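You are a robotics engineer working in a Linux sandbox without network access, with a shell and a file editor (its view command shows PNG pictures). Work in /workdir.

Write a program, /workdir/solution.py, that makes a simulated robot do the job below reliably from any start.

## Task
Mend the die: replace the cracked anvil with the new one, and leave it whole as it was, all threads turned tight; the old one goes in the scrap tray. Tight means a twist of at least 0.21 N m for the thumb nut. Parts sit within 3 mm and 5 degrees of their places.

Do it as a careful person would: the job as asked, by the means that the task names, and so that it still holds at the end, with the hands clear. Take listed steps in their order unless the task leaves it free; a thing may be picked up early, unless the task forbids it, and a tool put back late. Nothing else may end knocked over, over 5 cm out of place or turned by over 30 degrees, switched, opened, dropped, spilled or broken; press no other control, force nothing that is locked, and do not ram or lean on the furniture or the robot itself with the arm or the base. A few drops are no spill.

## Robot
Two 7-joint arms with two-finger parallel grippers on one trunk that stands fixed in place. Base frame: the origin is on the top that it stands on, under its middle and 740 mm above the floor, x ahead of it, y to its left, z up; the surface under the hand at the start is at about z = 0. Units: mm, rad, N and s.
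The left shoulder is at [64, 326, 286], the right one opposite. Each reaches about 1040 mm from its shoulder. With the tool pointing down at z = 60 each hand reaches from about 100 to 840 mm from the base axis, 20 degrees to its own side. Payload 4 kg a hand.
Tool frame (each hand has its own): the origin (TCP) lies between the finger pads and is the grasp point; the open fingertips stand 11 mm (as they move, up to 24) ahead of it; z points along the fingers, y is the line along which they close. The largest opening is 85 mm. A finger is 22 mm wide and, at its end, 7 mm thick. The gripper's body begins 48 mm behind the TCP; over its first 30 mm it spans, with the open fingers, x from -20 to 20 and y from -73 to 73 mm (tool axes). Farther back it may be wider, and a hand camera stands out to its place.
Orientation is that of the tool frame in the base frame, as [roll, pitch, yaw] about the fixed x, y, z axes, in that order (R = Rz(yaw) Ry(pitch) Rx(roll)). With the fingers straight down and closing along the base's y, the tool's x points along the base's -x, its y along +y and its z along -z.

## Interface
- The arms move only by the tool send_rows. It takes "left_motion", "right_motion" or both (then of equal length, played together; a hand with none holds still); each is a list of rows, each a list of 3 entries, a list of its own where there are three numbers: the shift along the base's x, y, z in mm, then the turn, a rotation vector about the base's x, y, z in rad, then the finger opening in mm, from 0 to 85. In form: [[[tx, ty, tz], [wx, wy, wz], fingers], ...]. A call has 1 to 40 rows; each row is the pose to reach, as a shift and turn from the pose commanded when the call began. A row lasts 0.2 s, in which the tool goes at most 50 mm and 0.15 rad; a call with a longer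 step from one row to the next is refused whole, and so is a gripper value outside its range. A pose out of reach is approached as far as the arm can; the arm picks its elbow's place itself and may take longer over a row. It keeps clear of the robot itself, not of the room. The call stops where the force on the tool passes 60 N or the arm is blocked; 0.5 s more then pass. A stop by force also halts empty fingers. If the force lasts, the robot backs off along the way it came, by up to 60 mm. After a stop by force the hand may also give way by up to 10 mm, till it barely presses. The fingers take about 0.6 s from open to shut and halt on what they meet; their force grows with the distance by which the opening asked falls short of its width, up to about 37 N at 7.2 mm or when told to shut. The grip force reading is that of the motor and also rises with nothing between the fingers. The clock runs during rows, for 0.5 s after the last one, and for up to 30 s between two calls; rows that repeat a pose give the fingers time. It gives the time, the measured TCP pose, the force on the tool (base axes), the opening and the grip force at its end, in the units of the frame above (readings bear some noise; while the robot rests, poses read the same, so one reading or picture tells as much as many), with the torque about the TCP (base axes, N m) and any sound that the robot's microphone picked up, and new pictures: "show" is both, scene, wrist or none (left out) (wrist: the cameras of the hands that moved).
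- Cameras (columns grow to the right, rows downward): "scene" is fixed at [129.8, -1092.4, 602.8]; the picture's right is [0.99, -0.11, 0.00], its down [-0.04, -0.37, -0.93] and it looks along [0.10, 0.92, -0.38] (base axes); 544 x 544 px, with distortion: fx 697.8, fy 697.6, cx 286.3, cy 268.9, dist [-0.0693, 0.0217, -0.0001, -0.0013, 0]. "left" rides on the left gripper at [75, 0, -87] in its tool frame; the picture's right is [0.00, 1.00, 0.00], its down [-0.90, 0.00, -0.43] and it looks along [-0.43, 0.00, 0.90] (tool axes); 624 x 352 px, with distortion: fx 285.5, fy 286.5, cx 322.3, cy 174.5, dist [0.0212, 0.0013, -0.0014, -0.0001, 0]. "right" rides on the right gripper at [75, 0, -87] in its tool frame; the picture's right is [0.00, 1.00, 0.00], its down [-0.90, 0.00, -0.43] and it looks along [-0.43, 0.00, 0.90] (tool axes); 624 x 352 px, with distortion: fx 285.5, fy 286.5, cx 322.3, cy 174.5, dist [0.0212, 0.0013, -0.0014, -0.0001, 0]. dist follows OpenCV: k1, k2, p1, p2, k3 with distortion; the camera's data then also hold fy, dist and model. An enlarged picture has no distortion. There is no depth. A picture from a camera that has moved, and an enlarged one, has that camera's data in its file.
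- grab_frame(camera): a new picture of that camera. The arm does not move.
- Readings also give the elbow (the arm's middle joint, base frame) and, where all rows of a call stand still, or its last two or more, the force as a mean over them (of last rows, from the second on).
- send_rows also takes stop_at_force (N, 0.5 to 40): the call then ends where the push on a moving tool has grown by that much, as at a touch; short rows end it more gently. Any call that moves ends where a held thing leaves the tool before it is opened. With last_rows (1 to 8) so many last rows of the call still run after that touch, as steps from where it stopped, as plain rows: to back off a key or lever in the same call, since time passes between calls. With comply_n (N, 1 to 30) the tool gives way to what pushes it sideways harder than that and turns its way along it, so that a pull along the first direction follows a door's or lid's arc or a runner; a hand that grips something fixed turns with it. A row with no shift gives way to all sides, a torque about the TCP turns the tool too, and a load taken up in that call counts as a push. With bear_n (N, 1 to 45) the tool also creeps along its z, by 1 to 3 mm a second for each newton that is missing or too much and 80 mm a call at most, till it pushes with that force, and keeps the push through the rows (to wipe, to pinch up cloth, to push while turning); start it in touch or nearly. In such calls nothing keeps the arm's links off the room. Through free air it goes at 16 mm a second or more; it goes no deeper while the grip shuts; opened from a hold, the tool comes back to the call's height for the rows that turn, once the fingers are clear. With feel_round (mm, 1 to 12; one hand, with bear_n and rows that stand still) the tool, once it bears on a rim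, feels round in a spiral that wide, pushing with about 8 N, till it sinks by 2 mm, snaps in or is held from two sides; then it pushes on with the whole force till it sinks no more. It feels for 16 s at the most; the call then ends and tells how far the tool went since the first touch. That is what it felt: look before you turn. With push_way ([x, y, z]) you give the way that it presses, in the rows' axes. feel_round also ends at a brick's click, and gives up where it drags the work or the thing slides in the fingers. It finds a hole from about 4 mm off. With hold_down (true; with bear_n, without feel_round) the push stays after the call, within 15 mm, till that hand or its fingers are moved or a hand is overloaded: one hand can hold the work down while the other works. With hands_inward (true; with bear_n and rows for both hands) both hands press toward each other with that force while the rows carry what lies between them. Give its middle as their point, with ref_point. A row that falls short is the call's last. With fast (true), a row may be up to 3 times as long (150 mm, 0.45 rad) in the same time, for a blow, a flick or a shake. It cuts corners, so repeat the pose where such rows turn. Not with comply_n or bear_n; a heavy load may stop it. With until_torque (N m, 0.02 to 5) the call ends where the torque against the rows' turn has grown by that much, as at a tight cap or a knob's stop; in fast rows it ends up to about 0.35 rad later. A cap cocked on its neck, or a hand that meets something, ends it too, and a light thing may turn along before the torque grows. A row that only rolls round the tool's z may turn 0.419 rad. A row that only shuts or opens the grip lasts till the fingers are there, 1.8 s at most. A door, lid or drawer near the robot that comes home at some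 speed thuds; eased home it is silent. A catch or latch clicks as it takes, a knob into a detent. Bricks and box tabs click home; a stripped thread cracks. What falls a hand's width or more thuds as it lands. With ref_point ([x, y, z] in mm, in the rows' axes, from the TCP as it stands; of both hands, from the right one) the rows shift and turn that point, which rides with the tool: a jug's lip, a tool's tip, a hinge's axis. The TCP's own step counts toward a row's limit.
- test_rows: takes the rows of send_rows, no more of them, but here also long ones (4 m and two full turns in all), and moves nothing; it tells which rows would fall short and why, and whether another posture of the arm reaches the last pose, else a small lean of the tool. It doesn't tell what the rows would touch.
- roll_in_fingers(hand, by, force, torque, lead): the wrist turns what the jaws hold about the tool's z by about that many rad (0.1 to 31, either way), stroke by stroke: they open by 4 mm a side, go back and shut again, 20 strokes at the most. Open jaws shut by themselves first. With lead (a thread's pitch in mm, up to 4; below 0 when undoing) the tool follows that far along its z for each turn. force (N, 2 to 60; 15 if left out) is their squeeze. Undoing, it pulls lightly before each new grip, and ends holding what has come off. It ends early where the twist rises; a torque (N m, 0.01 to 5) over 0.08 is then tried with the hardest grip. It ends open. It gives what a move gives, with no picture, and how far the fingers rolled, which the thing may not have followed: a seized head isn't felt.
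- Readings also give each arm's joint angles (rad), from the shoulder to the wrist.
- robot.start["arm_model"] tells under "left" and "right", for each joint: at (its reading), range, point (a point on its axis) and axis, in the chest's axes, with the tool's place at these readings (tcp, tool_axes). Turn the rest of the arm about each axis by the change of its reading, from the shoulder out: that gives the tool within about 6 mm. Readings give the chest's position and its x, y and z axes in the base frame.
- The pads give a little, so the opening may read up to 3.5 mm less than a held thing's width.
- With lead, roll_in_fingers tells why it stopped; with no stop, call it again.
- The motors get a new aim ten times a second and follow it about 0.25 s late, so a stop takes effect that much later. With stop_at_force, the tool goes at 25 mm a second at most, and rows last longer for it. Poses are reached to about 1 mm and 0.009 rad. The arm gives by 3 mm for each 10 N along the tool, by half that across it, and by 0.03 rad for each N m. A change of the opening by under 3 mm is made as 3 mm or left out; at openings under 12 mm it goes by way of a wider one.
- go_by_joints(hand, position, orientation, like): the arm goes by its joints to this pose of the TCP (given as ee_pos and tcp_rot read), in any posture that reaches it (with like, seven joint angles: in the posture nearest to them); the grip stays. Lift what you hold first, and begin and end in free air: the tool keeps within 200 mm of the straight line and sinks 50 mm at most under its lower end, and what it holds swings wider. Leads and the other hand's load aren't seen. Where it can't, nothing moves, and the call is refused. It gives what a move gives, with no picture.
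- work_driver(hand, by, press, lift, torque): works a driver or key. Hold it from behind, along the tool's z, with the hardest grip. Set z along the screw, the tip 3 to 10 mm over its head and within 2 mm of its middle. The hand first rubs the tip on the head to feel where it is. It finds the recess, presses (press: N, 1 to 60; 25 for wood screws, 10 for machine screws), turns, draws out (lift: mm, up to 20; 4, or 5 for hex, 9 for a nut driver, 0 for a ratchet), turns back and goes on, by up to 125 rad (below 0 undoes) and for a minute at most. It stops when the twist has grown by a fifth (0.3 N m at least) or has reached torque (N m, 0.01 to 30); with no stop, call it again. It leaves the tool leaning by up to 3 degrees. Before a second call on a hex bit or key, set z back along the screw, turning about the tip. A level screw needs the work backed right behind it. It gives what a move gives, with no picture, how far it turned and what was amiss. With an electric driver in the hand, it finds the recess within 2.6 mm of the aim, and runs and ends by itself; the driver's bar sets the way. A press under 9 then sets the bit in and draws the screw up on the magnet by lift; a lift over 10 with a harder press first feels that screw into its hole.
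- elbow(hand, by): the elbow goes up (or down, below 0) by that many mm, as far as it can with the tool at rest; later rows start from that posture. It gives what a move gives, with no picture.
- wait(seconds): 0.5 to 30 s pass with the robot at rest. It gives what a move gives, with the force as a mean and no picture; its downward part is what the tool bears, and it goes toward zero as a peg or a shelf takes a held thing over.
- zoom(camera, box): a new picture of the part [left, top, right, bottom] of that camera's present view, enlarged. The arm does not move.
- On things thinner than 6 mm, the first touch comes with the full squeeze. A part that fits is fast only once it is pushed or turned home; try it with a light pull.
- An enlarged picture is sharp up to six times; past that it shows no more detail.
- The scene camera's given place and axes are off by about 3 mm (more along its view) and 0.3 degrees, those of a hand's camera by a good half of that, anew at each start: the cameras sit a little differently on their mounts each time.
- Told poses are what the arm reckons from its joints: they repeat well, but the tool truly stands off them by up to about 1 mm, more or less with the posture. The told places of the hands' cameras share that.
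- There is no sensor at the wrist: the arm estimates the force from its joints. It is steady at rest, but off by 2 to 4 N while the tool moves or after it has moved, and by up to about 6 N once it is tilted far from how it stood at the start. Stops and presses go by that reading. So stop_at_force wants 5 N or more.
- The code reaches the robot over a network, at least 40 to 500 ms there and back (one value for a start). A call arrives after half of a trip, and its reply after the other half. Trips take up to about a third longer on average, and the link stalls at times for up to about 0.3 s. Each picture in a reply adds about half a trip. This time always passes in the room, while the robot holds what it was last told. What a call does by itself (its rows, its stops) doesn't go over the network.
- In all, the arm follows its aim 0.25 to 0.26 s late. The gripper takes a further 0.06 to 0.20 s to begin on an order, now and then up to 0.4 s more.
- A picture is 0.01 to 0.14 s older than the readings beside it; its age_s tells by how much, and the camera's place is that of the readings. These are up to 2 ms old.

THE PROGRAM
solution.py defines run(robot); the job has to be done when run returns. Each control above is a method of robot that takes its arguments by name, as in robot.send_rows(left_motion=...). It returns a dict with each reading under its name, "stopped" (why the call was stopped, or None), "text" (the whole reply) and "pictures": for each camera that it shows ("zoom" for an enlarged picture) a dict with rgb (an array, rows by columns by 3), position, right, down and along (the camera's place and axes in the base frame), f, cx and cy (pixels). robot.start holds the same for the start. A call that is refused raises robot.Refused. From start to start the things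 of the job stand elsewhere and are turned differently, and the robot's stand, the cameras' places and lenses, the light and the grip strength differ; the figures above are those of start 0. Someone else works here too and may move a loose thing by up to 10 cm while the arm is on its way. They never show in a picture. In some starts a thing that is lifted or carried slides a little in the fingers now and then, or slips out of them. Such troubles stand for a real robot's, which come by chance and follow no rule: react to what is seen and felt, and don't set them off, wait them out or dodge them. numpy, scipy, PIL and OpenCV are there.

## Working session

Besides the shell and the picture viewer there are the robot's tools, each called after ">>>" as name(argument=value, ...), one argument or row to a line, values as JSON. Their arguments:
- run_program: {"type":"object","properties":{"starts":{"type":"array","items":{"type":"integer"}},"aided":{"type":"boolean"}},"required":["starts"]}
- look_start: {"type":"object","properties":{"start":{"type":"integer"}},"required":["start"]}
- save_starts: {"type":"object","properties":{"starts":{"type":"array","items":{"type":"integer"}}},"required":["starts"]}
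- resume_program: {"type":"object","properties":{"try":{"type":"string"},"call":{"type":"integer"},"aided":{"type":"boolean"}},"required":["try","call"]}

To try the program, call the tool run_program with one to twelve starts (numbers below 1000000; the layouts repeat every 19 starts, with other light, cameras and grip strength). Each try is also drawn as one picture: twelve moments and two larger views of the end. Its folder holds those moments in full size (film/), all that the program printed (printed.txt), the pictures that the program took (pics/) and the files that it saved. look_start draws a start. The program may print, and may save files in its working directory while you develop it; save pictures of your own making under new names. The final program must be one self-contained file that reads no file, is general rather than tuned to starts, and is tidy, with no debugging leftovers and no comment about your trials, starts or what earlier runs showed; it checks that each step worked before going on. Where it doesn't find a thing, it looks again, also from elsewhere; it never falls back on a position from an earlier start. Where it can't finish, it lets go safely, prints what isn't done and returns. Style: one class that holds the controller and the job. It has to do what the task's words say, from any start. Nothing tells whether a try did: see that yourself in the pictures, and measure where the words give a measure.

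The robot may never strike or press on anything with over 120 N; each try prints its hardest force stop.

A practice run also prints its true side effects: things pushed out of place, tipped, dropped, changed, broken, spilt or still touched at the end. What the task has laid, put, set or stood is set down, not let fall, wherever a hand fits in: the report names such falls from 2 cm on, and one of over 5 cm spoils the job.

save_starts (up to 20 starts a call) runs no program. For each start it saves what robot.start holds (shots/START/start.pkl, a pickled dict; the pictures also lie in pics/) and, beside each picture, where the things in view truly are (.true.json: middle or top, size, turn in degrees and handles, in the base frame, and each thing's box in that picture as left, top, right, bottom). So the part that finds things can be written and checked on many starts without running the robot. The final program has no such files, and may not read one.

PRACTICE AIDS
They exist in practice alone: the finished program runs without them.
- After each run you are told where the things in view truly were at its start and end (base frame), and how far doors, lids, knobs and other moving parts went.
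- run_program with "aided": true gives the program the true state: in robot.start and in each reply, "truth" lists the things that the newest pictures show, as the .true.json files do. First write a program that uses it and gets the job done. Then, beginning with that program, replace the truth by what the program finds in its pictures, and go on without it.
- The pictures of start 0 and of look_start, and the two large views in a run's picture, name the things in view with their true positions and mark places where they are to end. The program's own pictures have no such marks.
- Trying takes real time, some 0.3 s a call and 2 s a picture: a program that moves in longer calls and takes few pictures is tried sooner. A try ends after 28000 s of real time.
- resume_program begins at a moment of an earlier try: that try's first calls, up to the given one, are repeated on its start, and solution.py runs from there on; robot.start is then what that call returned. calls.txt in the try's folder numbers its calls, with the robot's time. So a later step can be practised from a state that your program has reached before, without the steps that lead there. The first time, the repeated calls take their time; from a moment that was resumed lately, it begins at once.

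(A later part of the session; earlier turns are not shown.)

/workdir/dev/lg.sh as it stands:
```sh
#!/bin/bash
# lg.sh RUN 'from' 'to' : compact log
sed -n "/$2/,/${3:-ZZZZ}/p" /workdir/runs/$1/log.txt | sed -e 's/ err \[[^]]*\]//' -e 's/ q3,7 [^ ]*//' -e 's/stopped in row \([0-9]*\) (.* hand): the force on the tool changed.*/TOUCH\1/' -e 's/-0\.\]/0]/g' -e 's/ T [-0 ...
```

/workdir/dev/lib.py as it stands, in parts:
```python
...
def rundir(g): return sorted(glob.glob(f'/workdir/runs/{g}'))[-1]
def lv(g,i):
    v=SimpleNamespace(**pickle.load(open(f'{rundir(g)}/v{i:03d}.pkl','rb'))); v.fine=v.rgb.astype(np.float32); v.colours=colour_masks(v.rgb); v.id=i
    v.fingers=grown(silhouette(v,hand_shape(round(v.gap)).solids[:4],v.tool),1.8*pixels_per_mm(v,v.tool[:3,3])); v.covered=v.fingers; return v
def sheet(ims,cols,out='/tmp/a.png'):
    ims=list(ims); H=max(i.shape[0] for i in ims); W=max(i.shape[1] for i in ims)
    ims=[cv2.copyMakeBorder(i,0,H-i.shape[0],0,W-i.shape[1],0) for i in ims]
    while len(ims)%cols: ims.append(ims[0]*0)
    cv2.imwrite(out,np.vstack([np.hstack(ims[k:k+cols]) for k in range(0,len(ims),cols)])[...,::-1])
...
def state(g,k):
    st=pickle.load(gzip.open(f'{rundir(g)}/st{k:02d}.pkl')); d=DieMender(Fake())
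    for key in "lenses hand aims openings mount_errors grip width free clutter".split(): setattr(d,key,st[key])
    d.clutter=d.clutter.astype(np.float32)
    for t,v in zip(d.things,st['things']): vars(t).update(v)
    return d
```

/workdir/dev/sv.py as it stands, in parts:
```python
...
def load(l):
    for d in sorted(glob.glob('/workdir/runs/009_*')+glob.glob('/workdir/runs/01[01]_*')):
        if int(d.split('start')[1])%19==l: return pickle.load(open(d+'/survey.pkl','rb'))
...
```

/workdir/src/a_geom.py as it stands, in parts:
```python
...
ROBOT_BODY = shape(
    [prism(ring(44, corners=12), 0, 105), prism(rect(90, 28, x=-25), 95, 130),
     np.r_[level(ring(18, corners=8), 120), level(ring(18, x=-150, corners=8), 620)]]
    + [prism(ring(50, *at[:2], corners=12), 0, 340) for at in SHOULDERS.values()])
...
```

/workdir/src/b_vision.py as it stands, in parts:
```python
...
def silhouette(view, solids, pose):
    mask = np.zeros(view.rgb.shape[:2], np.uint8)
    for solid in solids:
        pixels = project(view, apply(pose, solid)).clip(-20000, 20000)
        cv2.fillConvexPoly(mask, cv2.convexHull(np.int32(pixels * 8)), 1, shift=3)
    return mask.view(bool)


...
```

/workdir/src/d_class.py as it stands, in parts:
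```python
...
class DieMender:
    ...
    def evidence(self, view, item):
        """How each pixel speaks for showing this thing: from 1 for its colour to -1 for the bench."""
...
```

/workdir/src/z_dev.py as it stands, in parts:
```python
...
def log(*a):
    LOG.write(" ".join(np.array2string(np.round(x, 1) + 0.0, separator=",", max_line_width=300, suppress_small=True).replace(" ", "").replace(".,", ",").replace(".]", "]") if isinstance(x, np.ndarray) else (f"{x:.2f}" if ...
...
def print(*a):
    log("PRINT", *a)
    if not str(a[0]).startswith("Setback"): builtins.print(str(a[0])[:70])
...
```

>>> run_program(
  starts=[1,2,4,10,14,16],
  aided=true,
)

```text
start 1: the program ran to its end; ended at 704 s after 409 calls; force stops 0; side effects: none; picture: runs/021_start1/film.png
truly, at the start (base frame, mm): die shoe middle [540.0, -41.0, 50.0], turned 67.0 degrees; anvil middle [527.0, -180.0, 14.0], turned -8.0 degrees; stripper plate middle [540.0, -41.0, 37.0], turned 67.0 degrees; die spring middle [516.0, -98.0, 56.0], turned 67.0 degrees; die spring middle [564.0, 17.0, 56.0], turned 67.0 degrees; punch plate middle [540.0, -41.0, 71.0], turned 67.0 degrees; thumb nut middle [516.0, -98.0, 94.0], turned 67.0 degrees; thumb nut middle [564.0, 17.0, 94.0], turned 67.0 degrees; cracked anvil middle [540.0, -41.0, 29.0], turned 67.0 degrees; scrap tray inside top [558.0, 151.0, 4.0], turned 91.0 degrees; scrap tray middle [558.0, 151.0, 14.0], turned 91.0 degrees; die leaflet middle [209.0, -13.0, 133.0], turned 106.0 degrees; stripper rest middle [505.0, -270.0, 6.0], turned 90.0 degrees
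truly, at the end (base frame, mm): die shoe middle [543.0, -41.0, 50.0], turned 67.0 degrees; anvil middle [543.0, -41.0, 30.0], turned 67.0 degrees; stripper plate middle [543.0, -41.0, 37.0], turned 67.0 degrees; die spring middle [518.0, -98.0, 56.0], turned 71.0 degrees; die spring middle [566.0, 16.0, 56.0], turned 73.0 degrees; punch plate middle [635.0, -199.0, 20.0], turned 92.0 degrees; thumb nut middle [404.0, -54.0, 8.0], turned -94.0 degrees; thumb nut middle [441.0, 31.0, 8.0], turned -129.0 degrees; cracked anvil middle [560.0, 151.0, 18.0], turned 46.0 degrees; scrap tray inside top [558.0, 151.0, 4.0], turned 91.0 degrees; card block middle [330.0, -450.0, 7.0], turned 2.0 degrees
Not done: put on the punch plate, put on the thumb nut 1, run down the

start 2: the program ran to its end; ended at 847 s after 477 calls; force stops 0; side effects: none; picture: runs/021_start2/film.png
truly, at the start (base frame, mm): die shoe middle [282.0, -17.0, 50.0], turned -128.0 degrees; anvil middle [294.0, -207.0, 14.0], turned 60.0 degrees; stripper plate middle [282.0, -17.0, 37.0], turned -128.0 degrees; die spring middle [320.0, 32.0, 56.0], turned -128.0 degrees; die spring middle [243.0, -65.0, 56.0], turned -128.0 degrees; punch plate middle [282.0, -17.0, 71.0], turned -128.0 degrees; thumb nut middle [320.0, 32.0, 94.0], turned -128.0 degrees; thumb nut middle [243.0, -65.0, 94.0], turned -128.0 degrees; cracked anvil middle [282.0, -17.0, 29.0], turned -128.0 degrees; scrap tray inside top [43.0, -147.0, 4.0], turned 45.0 degrees; die leaflet middle [572.0, -82.0, 133.0], turned -79.0 degrees; stripper rest middle [195.0, 170.0, 6.0], turned -90.0 degrees
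truly, at the end (base frame, mm): die shoe middle [281.0, -17.0, 50.0], turned -128.0 degrees; anvil middle [294.0, -207.0, 14.0], turned 60.0 degrees; stripper plate middle [213.0, -232.0, 3.0], turned -48.0 degrees; die spring middle [392.0, -29.0, 16.0], turned -128.0 degrees; die spring middle [187.0, -137.0, 16.0], turned -128.0 degrees; punch plate middle [163.0, 8.0, 15.0], turned -128.0 degrees; thumb nut middle [367.0, 117.0, 8.0], turned 81.0 degrees; thumb nut middle [379.0, -88.0, 8.0], turned 81.0 degrees; cracked anvil middle [-27.0, -229.0, 14.0], turned -45.0 degrees; scrap tray inside top [43.0, -147.0, 4.0], turned 45.0 degrees; alcohol dispenser middle [530.0, 570.0, 46.0], turned 176.0 degrees
Not done: scrap the cracked anvil, put on the new anvil, put on the st

start 4: the program ran to its end; ended at 1013 s after 528 calls; force stops 0; side effects: none; picture: runs/021_start4/film.png
truly, at the start (base frame, mm): die shoe middle [238.0, 201.0, 50.0], turned -74.0 degrees; anvil middle [133.0, 12.0, 14.0], turned 116.0 degrees; stripper plate middle [238.0, 201.0, 37.0], turned -74.0 degrees; die spring middle [222.0, 261.0, 56.0], turned -74.0 degrees; punch plate middle [238.0, 201.0, 71.0], turned -74.0 degrees; thumb nut middle [222.0, 261.0, 94.0], turned -74.0 degrees; thumb nut middle [255.0, 141.0, 94.0], turned -74.0 degrees; cracked anvil middle [238.0, 201.0, 29.0], turned -74.0 degrees; die leaflet middle [516.0, 95.0, 133.0], turned -76.0 degrees; scrap tray middle [160.0, -118.0, 14.0], turned -57.0 degrees; card block middle [370.0, 550.0, 7.0], turned -178.0 degrees; stripper rest middle [195.0, 370.0, 6.0], turned -90.0 degrees
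truly, at the end (base frame, mm): die shoe middle [238.0, 201.0, 50.0], turned -75.0 degrees; anvil middle [238.0, 201.0, 30.0], turned 106.0 degrees; stripper plate middle [239.0, 202.0, 37.0], turned -74.0 degrees; die spring middle [222.0, 261.0, 56.0], turned -70.0 degrees; die spring middle [255.0, 142.0, 56.0], turned -70.0 degrees; punch plate middle [239.0, 202.0, 71.0], turned -75.0 degrees; thumb nut middle [222.0, 261.0, 94.0], turned -161.0 degrees; thumb nut middle [255.0, 141.0, 93.0], turned -4.0 degrees; cracked anvil middle [161.0, -116.0, 18.0], turned -125.0 degrees; scrap tray inside top [160.0, -118.0, 4.0], turned -57.0 degrees; card block middle [370.0, 550.0, 7.0], turned -178.0 degrees
The die is mended.

start 10: the program ran to its end; ended at 495 s after 1010 calls; force stops 0; side effects: none; picture: runs/021_start10/film.png
truly, at the start (base frame, mm): die shoe middle [228.0, 95.0, 50.0], turned -81.0 degrees; anvil middle [91.0, 11.0, 14.0], turned 18.0 degrees; stripper plate middle [228.0, 95.0, 37.0], turned -81.0 degrees; die spring middle [218.0, 156.0, 56.0], turned -81.0 degrees; die spring middle [238.0, 34.0, 56.0], turned -81.0 degrees; punch plate middle [228.0, 95.0, 71.0], turned -81.0 degrees; thumb nut middle [218.0, 156.0, 94.0], turned -81.0 degrees; thumb nut middle [238.0, 34.0, 94.0], turned -81.0 degrees; cracked anvil middle [228.0, 95.0, 29.0], turned -81.0 degrees; scrap tray inside top [106.0, -159.0, 4.0], turned 67.0 degrees; die leaflet middle [499.0, 122.0, 133.0], turned -99.0 degrees; card block middle [320.0, 500.0, 7.0], turned -178.0 degrees; stripper rest middle [145.0, 320.0, 6.0], turned -90.0 degrees; scrap tray middle [106.0, -159.0, 14.0], turned 67.0 degrees
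truly, at the end (base frame, mm): die shoe middle [228.0, 95.0, 50.0], turned -81.0 degrees; anvil middle [91.0, 11.0, 14.0], turned 18.0 degrees; stripper plate middle [67.0, 200.0, 3.0], turned -171.0 degrees; die spring middle [103.0, 128.0, 16.0], turned -76.0 degrees; die spring middle [331.0, 21.0, 16.0], turned -75.0 degrees; punch plate middle [331.0, 152.0, 15.0], turned -81.0 degrees; thumb nut middle [223.0, 248.0, 8.0], turned 88.0 degrees; thumb nut middle [259.0, -64.0, 8.0], turned 71.0 degrees; cracked anvil middle [228.0, 95.0, 30.0], turned -81.0 degrees; scrap tray inside top [106.0, -159.0, 4.0], turned 67.0 degrees; stripper rest middle [145.0, 320.0, 6.0], turned -90.0 degrees; scrap tray middle [106.0, -159.0, 14.0], turned 67.0 degrees; card block middle [320.0, 500.0, 7.0], turned -178.0 degrees; die leaflet middle [499.0, 122.0, 133.0], turned -99.0 degrees
Not done: take off the stripper plate, scrap the cracked anvil, put on

start 14: the program ran to its end; ended at 1096 s after 525 calls; force stops 0; side effects: none; picture: runs/021_start14/film.png
truly, at the start (base frame, mm): die shoe middle [295.0, -59.0, 50.0], turned 93.0 degrees; anvil middle [463.0, -196.0, 14.0], turned 131.0 degrees; stripper plate middle [295.0, -59.0, 37.0], turned 93.0 degrees; die spring middle [298.0, -121.0, 56.0], turned 93.0 degrees; die spring middle [292.0, 3.0, 56.0], turned 93.0 degrees; punch plate middle [295.0, -59.0, 71.0], turned 93.0 degrees; thumb nut middle [298.0, -121.0, 94.0], turned 93.0 degrees; thumb nut middle [292.0, 3.0, 94.0], turned 93.0 degrees; cracked anvil middle [295.0, -59.0, 29.0], turned 93.0 degrees; scrap tray inside top [538.0, 31.0, 4.0], turned 29.0 degrees; die leaflet middle [223.0, 183.0, 133.0],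 turned 46.0 degrees; scrap tray middle [538.0, 31.0, 14.0], turned 29.0 degrees; stripper rest middle [166.0, -265.0, 6.0], turned 45.0 degrees
truly, at the end (base frame, mm): die shoe middle [295.0, -59.0, 50.0], turned 92.0 degrees; anvil middle [295.0, -59.0, 30.0], turned 92.0 degrees; stripper plate middle [295.0, -59.0, 37.0], turned 92.0 degrees; die spring middle [298.0, -121.0, 56.0], turned 114.0 degrees; die spring middle [293.0, 3.0, 56.0], turned 89.0 degrees; punch plate middle [295.0, -59.0, 71.0], turned 93.0 degrees; thumb nut middle [298.0, -120.0, 94.0], turned -174.0 degrees; thumb nut middle [292.0, 3.0, 94.0], turned -73.0 degrees; cracked anvil middle [539.0, 31.0, 18.0], turned 141.0 degrees; scrap tray inside top [538.0, 31.0, 4.0], turned 29.0 degrees
The die is mended.

start 16: the program ran to its end; ended at 1041 s after 518 calls; force stops 0; side effects: none; picture: runs/021_start16/film.png
truly, at the start (base frame, mm): die shoe middle [572.0, -116.0, 50.0], turned -71.0 degrees; anvil middle [728.0, -190.0, 14.0], turned -66.0 degrees; stripper plate middle [572.0, -116.0, 37.0], turned -71.0 degrees; die spring middle [551.0, -58.0, 56.0], turned -71.0 degrees; die spring middle [592.0, -175.0, 56.0], turned -71.0 degrees; punch plate middle [572.0, -116.0, 71.0], turned -71.0 degrees; thumb nut middle [551.0, -58.0, 94.0], turned -71.0 degrees; thumb nut middle [592.0, -175.0, 94.0], turned -71.0 degrees; cracked anvil middle [572.0, -116.0, 29.0], turned -71.0 degrees; scrap tray inside top [912.0, -155.0, 4.0], turned 93.0 degrees; card block middle [250.0, 70.0, 7.0], turned -88.0 degrees; die leaflet middle [603.0, 225.0, 133.0], turned -19.0 degrees; stripper rest middle [430.0, -105.0, 6.0], turned 0.0 degrees
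truly, at the end (base frame, mm): die shoe middle [572.0, -117.0, 50.0], turned -71.0 degrees; anvil middle [572.0, -116.0, 29.0], turned -71.0 degrees; stripper plate middle [572.0, -116.0, 37.0], turned -71.0 degrees; die spring middle [551.0, -58.0, 56.0], turned -70.0 degrees; die spring middle [593.0, -174.0, 56.0], turned -70.0 degrees; punch plate middle [572.0, -117.0, 71.0], turned -70.0 degrees; thumb nut middle [551.0, -58.0, 94.0], turned 117.0 degrees; thumb nut middle [592.0, -175.0, 94.0], turned -18.0 degrees; cracked anvil middle [906.0, -156.0, 18.0], turned 4.0 degrees; scrap tray inside top [912.0, -155.0, 4.0], turned 93.0 degrees
The die is mended.
```

```bash
cd /workdir
cat > dev/sm.sh <<'E'
#!/bin/bash
for d in /workdir/runs/$1_*; do echo "== ${d##*_} $(grep END $d/log.txt)"; awk '/^STEP/{s=$2} /^(PRINT|REFUSED|Traceback|CHAOS|DRIFT|[A-Za-z]*Error)/{print s": "$0}' $d/log.txt | sed 's/PRINT //; s/Setback: //' | cut -c1-${W:-90} | uniq -c | sed 's/^ *1 / /; s/^ */ /' | head -${N:-14}; done
E
chmod +x dev/sm.sh; dev/sm.sh 021; for r in 4 14 16; do sed -n '/BREAKAWAY/,$p' runs/021_start$r/log.txt | grep -o " T [-0-9.]*" | tr -d 'T\n'; echo; done; grep -h "roll 0\|  20  " runs/021_start{4,14}/log.txt | sed -n '/T /p' | sed 's/.* T //' | cut -c1-70
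```

```text
== start1 END 704.10 409 cpu 44
 1: DRIFT [0.1,-0.4,-0.2] [-0.4,0.1,0.6]
 3: DRIFT [1.4,-0.9,0] [0.3,0.1,-0.5]
 9: the new anvil slipped out of the fingers.
 9: DRIFT [0.4,-1.5,-0.2] [0,-0.2,-0.4]
 10: DRIFT [1,-1.3,-0.1] [0,0.4,0]
 11: DRIFT [1.1,-1.1,0.6] [0.1,0.2,-0.1]
 12: DRIFT [0.2,-1.5,-0.8] [0.1,0,-0.1]
 13: DRIFT [0.4,-1,-1.6] [0.2,0.3,-0.2]
 13: the punch plate is not where it was.
 13: DRIFT [1.1,-1.7,-0.5] [0.3,0,-0.2]
 6 13: no free spot for the punch plate.
 13: DRIFT [-8,-4.4,19.2] [-3,-0.5,-0.4]
 13: Not done: put on the punch plate, put on the thumb nut 1, run down the thumb nut 1, pu
== start10 END 478.60 1010 cpu 23
 7: no way to look at the stripper plate.
 6 7: no way to get a look.
 7: Not done: take off the stripper plate, scrap the cracked anvil, put on the new anvil, p
== start14 END 1095.70 525 cpu 23
 22: The die is mended.
== start16 END 1041.30 518 cpu 24
 22: The die is mended.
== start2 END 846.50 477 cpu 50
 7: the stripper plate slipped out of the fingers.
 4 8: the scrap tray is not where it was.
 8: the cracked anvil slipped out of the fingers.
 8: the scrap tray is not where it was.
 8: the cracked anvil slipped out of the fingers.
 8: Not done: scrap the cracked anvil, put on the new anvil, put on the stripper plate, put
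== start4 END 1013.00 528 cpu 22
 13: DRIFT [0.5,-0.1,-1.5] [0.1,0,-0.1]
 13: DRIFT [0.2,0.4,-2] [0,0,0]
 22: The die is mended.
  0.07  0.17  -0.04  -0.07  -0.16  -0.35  -0.47  -0.48  -0.43  -0.33  -0.50  -0.54  -0.48  -0.67  -0.13  -0.06  -0.06
  0.30  0.35  0.28  0.18  0.06  -0.03  0.13  -0.23  -0.16  -0.28  -0.17  -0.25  -0.18  -0.10  0.18  -0.07  0.12
  0.15  0.18  0.16  -0.02  -0.12  -0.19  -0.16  -0.17  -0.12  -0.27  -0.25  -0.29  -0.49  -0.37  0.08  0.06  0.09
0.07
-0.06 fingers rolled: 3.91 strokes: 4 stopped: it turns too hard, or t
0.21
0.07 fingers rolled: 0.367 strokes: 2 stopped: the twist at the wrist 
0.13 stopped in row 6 (right hand): the torque grew by the amount aske
0.17
-0.02 fingers rolled: 3.368 strokes: 4 stopped: the twist at the wrist
-0.22 stopped in row 3 (right hand): the torque grew by the amount ask
0.49
0.01 fingers rolled: 1.047 strokes: 3 stopped: the twist at the wrist 
-0.02 stopped in row 3 (right hand): the torque grew by the amount ask
0.21 stopped in row 15 (right hand): the torque grew by the amount ask
0.16
0.15 fingers rolled: 4.52 strokes: 4 stopped: the twist at the wrist r
0.11 stopped in row 4 (left hand): the torque grew by the amount asked
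0.39
0.19 fingers rolled: 3.875 strokes: 4 stopped: the twist at the wrist 
0.03 stopped in row 3 (left hand): the torque grew by the amount asked
0.72
0.12 fingers rolled: 1.222 strokes: 3 stopped: the twist at the wrist 
0.21 stopped in row 3 (left hand): the torque grew by the amount asked
-0.15 stopped in row 11 (left hand): the torque grew by the amount ask
```

```bash
cd /workdir/dev; python - <<'E'
from lib import *
for r in('021_start4','021_start14','021_start16'):
    fs=sorted(glob.glob(rundir(r)+'/v*.pkl'))[-8:-1]
    for f in fs:
        v=pickle.load(open(f,'rb')); print([(int(t['centre'][2]),int(t['yaw'])) for t in sorted(v['truth'],key=lambda t:t.get('centre',[0,0])[1]) if t['name'] in('thumb nut',)],end=' ')
    print()
E
cd ..; W=170 dev/lg.sh 021_start1 'STEP 13' 'no free' | grep -v "^# [0-9]* t[0-9]* [lr]  [0-9]*  .*g 8[45]"; W=170 dev/lg.sh 021_start10 'STEP 7' 'get a look' | head -24
```

```text
[(94, -37), (95, -30)] [(93, -4), (95, -29)] [(93, -4), (94, -170)] [(93, -4), (94, -170)] [(93, -4), (94, -171)] [(93, -4), (94, -171)] [(93, -4), (94, -171)] 
[(94, 84), (94, 55)] [(94, -173), (94, 56)] [(94, -173), (94, -83)] [(94, -174), (94, -83)] [(94, -174), (94, -83)] [(94, -174), (94, -83)] [(94, -174), (94, -83)] 
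[(94, -86), (94, -97)] [(93, -18), (94, -96)] [(94, -18), (94, 110)] [(94, -18), (94, 110)] [(94, -18), (94, 109)] [(94, -18), (94, 109)] [(94, -18), (94, 109)] 
STEP 13 put_on punch plate # 350 t596
GRASP punch plate 63 right 0.18 50 direct lean 0 swing 0
DRIFT [0.4,-1,-1.6] [0.2,0.3,-0.2]
MEAS [66] punch plate 0.39 [628.5,-119.7,15,67.5,0] true[606,-177,15,68,0]
PRINT Setback: the punch plate is not where it was.
# 355 t602 r  6 20 [634.9,-109.6,139.7,67.2,0.2] F [0.1,0.5,1.5] g 85.20
DRIFT [1.1,-1.7,-0.5] [0.3,0,-0.2]
MEAS [71] die 0.99 [541.8,-40.1,50.3,66.9,0] true[543,-41,50,67,0]
CAND [72, 73, 74, 75] punch plate 0.92 [605.1,-176.5,15,67.8,0] ['0.86/14', '0.84/14', '0.80/180', '0.79/49'] true[606,-177,15,68,0]
INSP punch plate [605.2,-176.5,15,67.7,0] true[606,-177,15,68,0]  0.94/0 0.29/14 0.23/14 1.00/180 0.26/49 0.25/49 0.54/180 0.38/90 0.29/90 0.30/90 0.26/0
GRASP punch plate 32 right 10.97 50  lean 30 swing 30
MEAS [76] punch plate 1.00 [605.4,-176.6,14.7,67.6,0] true[606,-177,15,68,0]
GRASP punch plate 12 right 10.91 50  lean 30 swing 30
# 388 t648 r  4  [612.5,-157.5,62.1,67.8,29.9] F [0.7,0.3,-1.9] g 60.00
# 389 t648 r  1 10 [612.3,-157.4,57.3,67.8,30] F [-0.7,-2.2,-1.5] g 60.00
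MEAS [77] punch plate 1.00 [605.4,-176.3,14.6,67.6,0] true[606,-177,15,68,0]
# 391 t650 r  6 10 [607.2,-170.6,31.8,67.8,30] F [1.1,-0.8,-0.2] g 60.00
# 392 t652 r  1  [607.7,-170.7,31.9,67.8,29.9] F [-1.3,-1.4,0.2] g 50.00
# 393 t661 r  40 30 [607.1,-170.3,228.3,67.8,29.8] F [-1,-1.1,-6.5] g 50.00
# 394 t663 r  15 30 [606.5,-170.9,271.9,67.8,29.9] F [0.6,0.3,-6] g 50.00
# 395 test_rows: right hand would fall short: row 1 (row 1: joint 6 at its end (1 is at the shoulder); short by 14.0 mm and 0.0 rad; another posture of the arm reaches th
# 396 test_rows: right hand would fall short: row 1 (row 1: joint 6 at its end (1 is at the shoulder); short by 14.0 mm and 0.0 rad; another posture of the arm reaches th
PRINT Setback: no free spot for the punch plate.
STEP 7 take_off stripper plate # 183 t370
GRASP stripper plate 4 right 0.95 50  lean 0 swing 0
# 185 t373 r  8  [226.9,98.7,119.9,98.9,0.3] F [1.6,1,-0.6] g 85.20
MEAS [29] die 0.89 [228.1,95.1,50.6,-81,0] true[228,95,50,-81,0]
GRASP stripper plate 2 right 0.91 50  lean 0 swing 0
# 188 t375 r  3  [226.9,95,85.3,98.9,0.3] F [0.8,0.3,-0.1] g 60.30
# 189 t376 r  6 10 [227.5,94.8,55.4,98.9,0.3] F [1.8,1,-0.7] g 60.30
# 190 t378 r  1  [228.2,95,56.1,98.9,0.3] F [1.3,0.2,0.5] g 50.10
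# 191 t382 r  15 30 [227.5,95.4,128.8,98.9,0.3] F [1.1,0.8,-5.3] g 50.10
# 193 t386 r  17  [67,199.9,61.7,8.9,0.3] F [1.3,0.7,-3.7] g 50.10
MEAS [31] stripper plate 1.00 [67.4,199.7,42.8,-171.1,0.2] true[67,200,43,-171,0]
MEAS [31] stripper plate 1.00 [67.4,199.7,42.5,-171.1,0.4] true[67,200,43,-171,0]
GRIP stripper plate True [0.2,0.2,0] 0.09
# 196 t388 r  7 8 [67.1,199.8,28.9,8.9,0.3] F [0.7,1.1,-4.1] g 50.10
# 197 t390 r  9 6 [66.9,200,22.1,8.9,0.2] F [0.9,2,-3] g 50.10 TOUCH
# 198 t392 r  1  [66.9,200.1,22.2,8.9,0.2] F [0.9,1.9,-0.9] g 60.30
# 199 t394 r  6 20 [67.1,200.5,52.3,8.9,0.2] F [1.5,1.1,-0.7] g 60.30
# 200 test_rows: right hand would fall short: row 1, 2 (row 1: the arm would meet the other arm; short by 145.0 mm and 0.0 rad; another posture of the arm reaches the las
# 201 test_rows: right hand would fall short: row 1, 2, 3, 4 (row 1: the arm would meet the other arm; short by 145.0 mm and 0.0 rad; another posture of the arm reaches t
# 202 test_rows: right hand would fall short: row 1, 2, 3 (row 1: the arm would meet the other arm; short by 149.0 mm and 0.0 rad; another posture of the arm reaches the 
# 203 test_rows: right hand would fall short: row 1, 2 (row 1: the arm would meet the other arm; short by 145.0 mm and 0.0 rad; another posture of the arm reaches the las
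# 204 test_rows: right hand would fall short: row 1, 2 (row 1: the arm would meet the other arm; short by 145.0 mm and 0.0 rad; another posture of the arm reaches the las
# 205 test_rows: right hand would fall short: row 1, 2 (row 1: the arm would meet the other arm; short by 145.0 mm and 0.0 rad; another posture of the arm reaches the las
# 206 test_rows: right hand would fall short: row 1, 2 (row 1: the arm would meet the other arm; short by 145.0 mm and 0.0 rad; another posture of the arm reaches the las
```

```bash
cd /workdir; W=170 dev/lg.sh 021_start2 'STEP 7' 'STEP 9' | grep -v "^# [0-9]* t[0-9]* [lr]  [0-9]*  .*g 8[45]" | head -50
```

```text
STEP 7 take_off stripper plate # 183 t377
GRASP stripper plate 3 left 1.05 50  lean 0 swing 0
MEAS [29] die 0.88 [281.6,-16.9,50.5,51.9,0] true[281,-17,50,-128,0]
GRASP stripper plate 2 left 0.98 50  lean 0 swing 0
# 188 t383 l  3  [281.8,-16.8,85,-128.2,0.2] F [-0.2,-0.6,0.5] g 60.20
# 189 t385 l  6 10 [281.8,-17.1,55.9,-128.2,0.1] F [0.8,-0.9,1.2] g 60.20
# 190 t387 l  1  [281.7,-16.8,55.7,-128.1,0.2] F [0.2,-1,1.5] g 49.90
# 191 t390 l  15 30 [280.9,-16.9,128.5,-128.2,0.2] F [0.3,-1.4,-4.9] g 49.90
# 193 t394 l  17  [204.5,-248.1,69.1,-41.2,0.1] F [0.6,0.1,0.8] g 20.50 stopped in row 16 (left hand): the held thing left the tool; the commanded pose is now the measure
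PRINT Setback: the stripper plate slipped out of the fingers.
# 194 t396 l  1  [204.9,-247.9,69.3,-41.3,0.2] F [0.8,0.5,1.1] g 30.70
# 195 t398 l  7 20 [204.4,-247.8,98.6,-41.3,0.2] F [0.9,-0.8,-0.9] g 30.70
CAND [30, 31, 32, 33] stripper plate 0.90 [213.2,-232.4,3,131.9,0] ['0.90/3', '0.79/29', '0.78/29', '0.68/17'] true[213,-232,3,-48,0]
MEAS [34] die 0.95 [281.4,-16.5,50.5,51.9,0] true[281,-17,50,-128,0]
CAND [35, 36, 37, 38] stripper plate 0.89 [213.1,-232.7,3.5,131.9,0.6] ['0.73/29', '0.73/29', '0.66/63', '0.65/63'] true[213,-232,3,-48,0]
INSP stripper plate [213,-232.6,3,132,0] true[213,-232,3,-48,0]  0.97/0 0.32/29 0.32/29 0.23/63 0.27/63 0.29/17 0.31/17 0.23/29 0.97/0
STEP 8 scrap cracked anvil # 222 t438
GRASP cracked anvil 6 left 1.11 34 direct lean 0 swing 0
MEAS [39] die 0.97 [281.7,-16.7,50.4,51.9,0] true[281,-17,50,-128,0]
GRASP cracked anvil 4 left 1.09 34 direct lean 0 swing 0
# 227 t448 l  4  [281.6,-16.3,78.4,52.1,0.1] F [1.3,-0.3,1] g 44.50
# 228 t450 l  6 10 [281.3,-17,48.9,52.1,0.1] F [0.2,-1.1,1.9] g 44.50
# 229 t451 l  1  [281.3,-17,49.1,52.1,0.1] F [-0.4,-0.9,2.3] g 33.90
# 230 t453 l  4 30 [282.1,-16.6,64.6,52.1,0.1] F [-0.1,0.3,-3.2] g 33.90
# 232 t459 l  25  [38.6,-147.3,74.8,-89.3,0.1] F [1.3,-0.3,-2.7] g 33.90
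CAND [40] scrap tray [] true[43,-147,14,45,0]
PRINT Setback: the scrap tray is not where it was.
# 234 t461 l  4 30 [38.8,-146.9,90.7,-89.2,0.2] F [0.1,-0.8,-2] g 33.90
# 236 t465 l  15  [319.6,-135.3,73,-44.4,0.1] F [-0.2,-0.7,-0.9] g 33.90
MEAS [42] cracked anvil 0.68 [319.4,-135.5,53.4,-44.4,0.1] true[320,-135,53,135,0]
MEAS [42] cracked anvil 0.85 [319.6,-135.7,54.2,-44.4,0.6] true[320,-135,53,135,0]
GRIP cracked anvil True [-0.4,0.3,-1] -0.70
# 239 t467 l  7 8 [319.8,-135.2,39.2,-44.4,0.6] F [0.4,-0.5,-3.3] g 33.90
# 240 t469 l  9 6 [319.4,-135.3,33.6,-44.4,0.5] F [0.9,0.5,-1.4] g 33.90 TOUCH
# 241 t470 l  1  [319.4,-135.4,33.7,-44.4,0.5] F [1.4,-0.5,0.7] g 44.50
# 242 t472 l  6 20 [319.1,-135.2,63.7,-44.4,0.5] F [1.8,0.6,-1.8] g 44.50
MEAS [43] cracked anvil 0.85 [319.5,-135.8,13.6,-44.6,0] true[320,-136,14,135,0]
CAND [44, 45, 46, 47] scrap tray 0.97 [42.7,-147.8,14,45.4,0] ['0.78/0'] true[43,-147,14,45,0]
MEAS [48] die 1.00 [281.4,-16.9,50.2,51.9,0] true[281,-17,50,-128,0]
GRASP cracked anvil 141 left 0.13 34 direct lean 0 swing 0
MEAS [49] cracked anvil 0.88 [319.4,-135.9,13.6,-44.6,0] true[320,-136,14,135,0]
GRASP cracked anvil 78 left 0.03 34 direct lean 0 swing 0
# 265 t507 l  4  [319.6,-135.6,59.7,-44.7,0.1] F [0.5,0.2,1.5] g 44.20
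# 266 t508 l  1 10 [319.6,-135.4,56.4,-44.7,0.1] F [1.9,0.1,1.4] g 44.20
MEAS [50] cracked anvil 0.90 [319.6,-135.7,13.6,-44.5,0] true[320,-136,14,135,0]
# 268 t510 l  6 10 [319.6,-135.3,26.8,-44.7,0.2] F [-0.5,-1,0.2] g 44.20
# 269 t511 l  1  [319.3,-135.5,27.2,-44.7,0.2] F [-2.2,-0.8,2.3] g 33.90
# 270 t513 l  4 30 [319.4,-135.3,42.2,-44.7,0.1] F [0.4,0,-2.4] g 33.90
# 272 t517 l  15  [41.8,-147,69.1,-89.6,0.1] F [0.8,-0.3,-2.4] g 33.90
CAND [51] scrap tray [] true[43,-147,14,45,0]
```

```bash
cd /workdir; grep -B6 -A1 "cracked anvil slipped" runs/021_start2/log.txt | cut -c1-200; grep -h "turns too hard" runs/021_start4/log.txt | cut -c80-; W=170 dev/lg.sh 021_start1 'STEP 9' 'STEP 10' | grep -v "^# [0-9]* t[0-9]* [lr]  [0-9]*  .*g 8[45]" | grep -v GRASP; cd dev; python - <<'E'
from lib import *
d=state('021_start2',8); v=lv('021_start2',40); d.tray.pose=None
w=d.evidence(v,d.tray); b=silhouette(v,ROBOT_BODY.solids,np.eye(4))
sheet([v.rgb,np.repeat(((w+1)*127).astype(np.uint8)[...,None],3,2),np.uint8(np.dstack([b*255,v.colours['floor']*255,v.colours['red']*255]))],3)
E
```

```text
# 389 t699 l  1 10 [-28.4,-231.6,56.9,135.8,0.2] F [0.3,-1,1.9] g 44.80
MEAS [83] cracked anvil 0.83 [-28.5,-231.9,13.6,135.9,0] true[-29,-232,14,-44,0]
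# 391 t702 l  6 10 [-28.9,-232.1,26.5,135.8,0.3] F [1.2,-0.7,2.5] g 44.80
# 392 t703 l  1  [-28.4,-231.8,26.9,135.8,0] F [1,-0.9,2.1] g 33.90
# 393 t705 l  4 30 [-28.9,-231.4,41.9,135.9,0.1] F [0.5,0.6,-1.9] g 33.90
# 395 t706 l  24  [-16.5,-221.2,65.7,154.3,0.2] F [-0.4,0,0.6] g 0.00 stopped in row 5 (left hand): the held thing left the tool; the commanded pose is now the measured one
PRINT Setback: the cracked anvil slipped out of the fingers.
# 396 t708 l  7 20 [-16.4,-221.1,96.1,154.1,0.2] F [0.1,-0.2,-0.2] g 0.00
--
# 469 t828 l  4  [-27.6,-231.8,59.8,135.2,0.2] F [-0.6,-0.7,1.3] g 43.50
# 470 t828 l  1 10 [-27.4,-231.9,57.1,135.2,0.2] F [0.3,-0.1,1.3] g 43.50
MEAS [105] cracked anvil 0.88 [-27.5,-232.4,13.6,135.2,0] true[-28,-232,14,-45,0]
# 472 t830 l  6 10 [-27.7,-232.3,26.6,135.2,0.3] F [0.1,-1.1,0.9] g 43.50
# 473 t832 l  1  [-27.8,-232.5,27,135.2,0.2] F [0.6,-1.7,2.2] g 33.90
# 474 t834 l  4 30 [-27.3,-232.3,42.9,135.2,0.3] F [0.3,0.1,2.5] g 22.10
PRINT Setback: the cracked anvil slipped out of the fingers.
# 476 t844 l  40  [493.5,311.4,419,-33.3,0.2] F [-0.1,-2.2,-1.1] g 85.10
06 fingers rolled: 3.91 strokes: 4 stopped: it turns too hard, or the strokes slip, at about 0.37 N m
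STEP 9 put_on new anvil # 223 t427
MEAS [37] new anvil 0.79 [526.3,-179.7,13.6,-8.2,0] true[527,-180,14,-8,0]
# 228 t434 r  4  [542.8,-182.3,62.3,-8.3,20.1] F [1,1.4,0.5] g 44.40
# 229 t435 r  2 10 [543.3,-182.4,54,-8.3,20] F [0.7,-1.2,0.8] g 44.40
MEAS [38] new anvil 0.86 [526.7,-179.6,13.6,-8.3,0] true[527,-180,14,-8,0]
# 231 t437 r  6 10 [533.4,-181.7,25.4,-8.3,20.1] F [-1.9,-1.3,1.4] g 44.40
# 232 t438 r  1  [533.2,-181.2,25.7,-8.3,20.1] F [-0.8,-2.7,1.8] g 34.00
# 233 t440 r  4 30 [533.3,-181.5,41.2,-8.3,20] F [-0.5,-0.9,-2] g 34.00
# 235 t442 r  6  [591.4,-245.7,65.7,-8.3,20] F [0.3,2,0.4] g 34.00
MEAS [40] new anvil 0.90 [584,-244.9,53.8,-8.4,0.2] true[584,-246,53,-8,0]
MEAS [40] new anvil 0.90 [583.7,-244.8,53.6,-8.4,0.2] true[584,-246,53,-8,0]
GRIP new anvil True [-0.8,0.3,0.1] 0.00
# 238 t444 r  7 8 [591.6,-245.5,32,-8.3,20] F [0.3,-0.7,-1.5] g 34.00
# 239 t446 r  9 6 [591.4,-245.5,25.5,-8.3,20] F [-0.9,-0.4,-2.2] g 34.00 TOUCH
# 240 t447 r  1  [591.6,-245.4,25.7,-8.3,20] F [-0.6,-0.1,-0.2] g 44.40
# 241 t449 r  6 20 [602.4,-246.9,54.3,-8.2,20] F [-0.2,1,0.1] g 44.40
MEAS [41] new anvil 0.86 [585.2,-244.3,13.6,-8.1,0] true[585,-245,14,-8,0]
MEAS [42] new anvil 0.76 [585.1,-244.3,13.6,-8.1,0] true[585,-245,14,-8,0]
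# 249 t456 r  4  [585.8,-245.3,60.4,-8.2,0.3] F [0.2,-2.9,-0.2] g 44.40
MEAS [43] new anvil 0.79 [584.9,-244.2,13.7,-8,0] true[585,-245,14,-8,0]
# 251 t458 r  6 10 [585.3,-245,30.3,-8.2,0.3] F [1.1,-1.4,-0.2] g 44.40
# 252 t459 r  1  [585.4,-245,30.2,-8.2,0.4] F [0.4,-0.4,-0.4] g 34.00
# 253 t460 r  3 30 [585.8,-245.6,45.1,-8.2,0.3] F [0.7,-0.2,-3.2] g 34.00
# 255 t464 r  17  [540.3,-40.2,68.3,67,0.3] F [1.6,0.1,-2] g 34.00
MEAS [44] new anvil 0.76 [540,-40.8,51.7,67,0.3] true[541,-41,51,67,0]
MEAS [44] new anvil 0.76 [540,-40.9,51.6,67,0.4] true[541,-41,51,67,0]
GRIP new anvil True [-0.1,0.1,0] 0.02
# 257 t466 r  3  [543.6,-39.8,64.9,66.9,0.4] F [3.8,-2.9,7.9] g 21.60
PRINT Setback: the new anvil slipped out of the fingers.
# 258 t469 r  1  [544.3,-39.8,66.4,66.9,0.5] F [1.3,0.3,-0.3] g 32.00
# 259 t470 r  6 20 [540.4,-39.9,88.3,66.9,0.1] F [-0.2,0.2,0.9] g 32.00
CAND [45, 46, 47, 48] new anvil 0.94 [542,-39.7,37.5,71.2,0] ['0.94/0', '0.92/180', '0.92/90', '0.92/90'] true[540,-40,30,67,0]
MEAS [49] die 0.94 [539.9,-39.8,50.2,67.2,0] true[540,-41,50,67,0]
DRIFT [0.4,-1.5,-0.2] [0,-0.2,-0.4]
CAND [50, 51, 52, 53] new anvil 0.99 [541.7,-40.5,37.5,65.6,0] ['0.99/180', '0.93/90', '0.92/147', '0.90/90'] true[540,-40,30,67,0]
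INSP new anvil [539.8,-39.4,29.7,67,0] true[540,-40,30,67,0] on_die 0.81/0 0.48/180 0.25/90 0.33/147 0.30/90 0.85/180 0.98/180 0.78/176 0.26/90 0.24/90 0.82/0
STEP 10 put_on stripper plate # 286 t510
```

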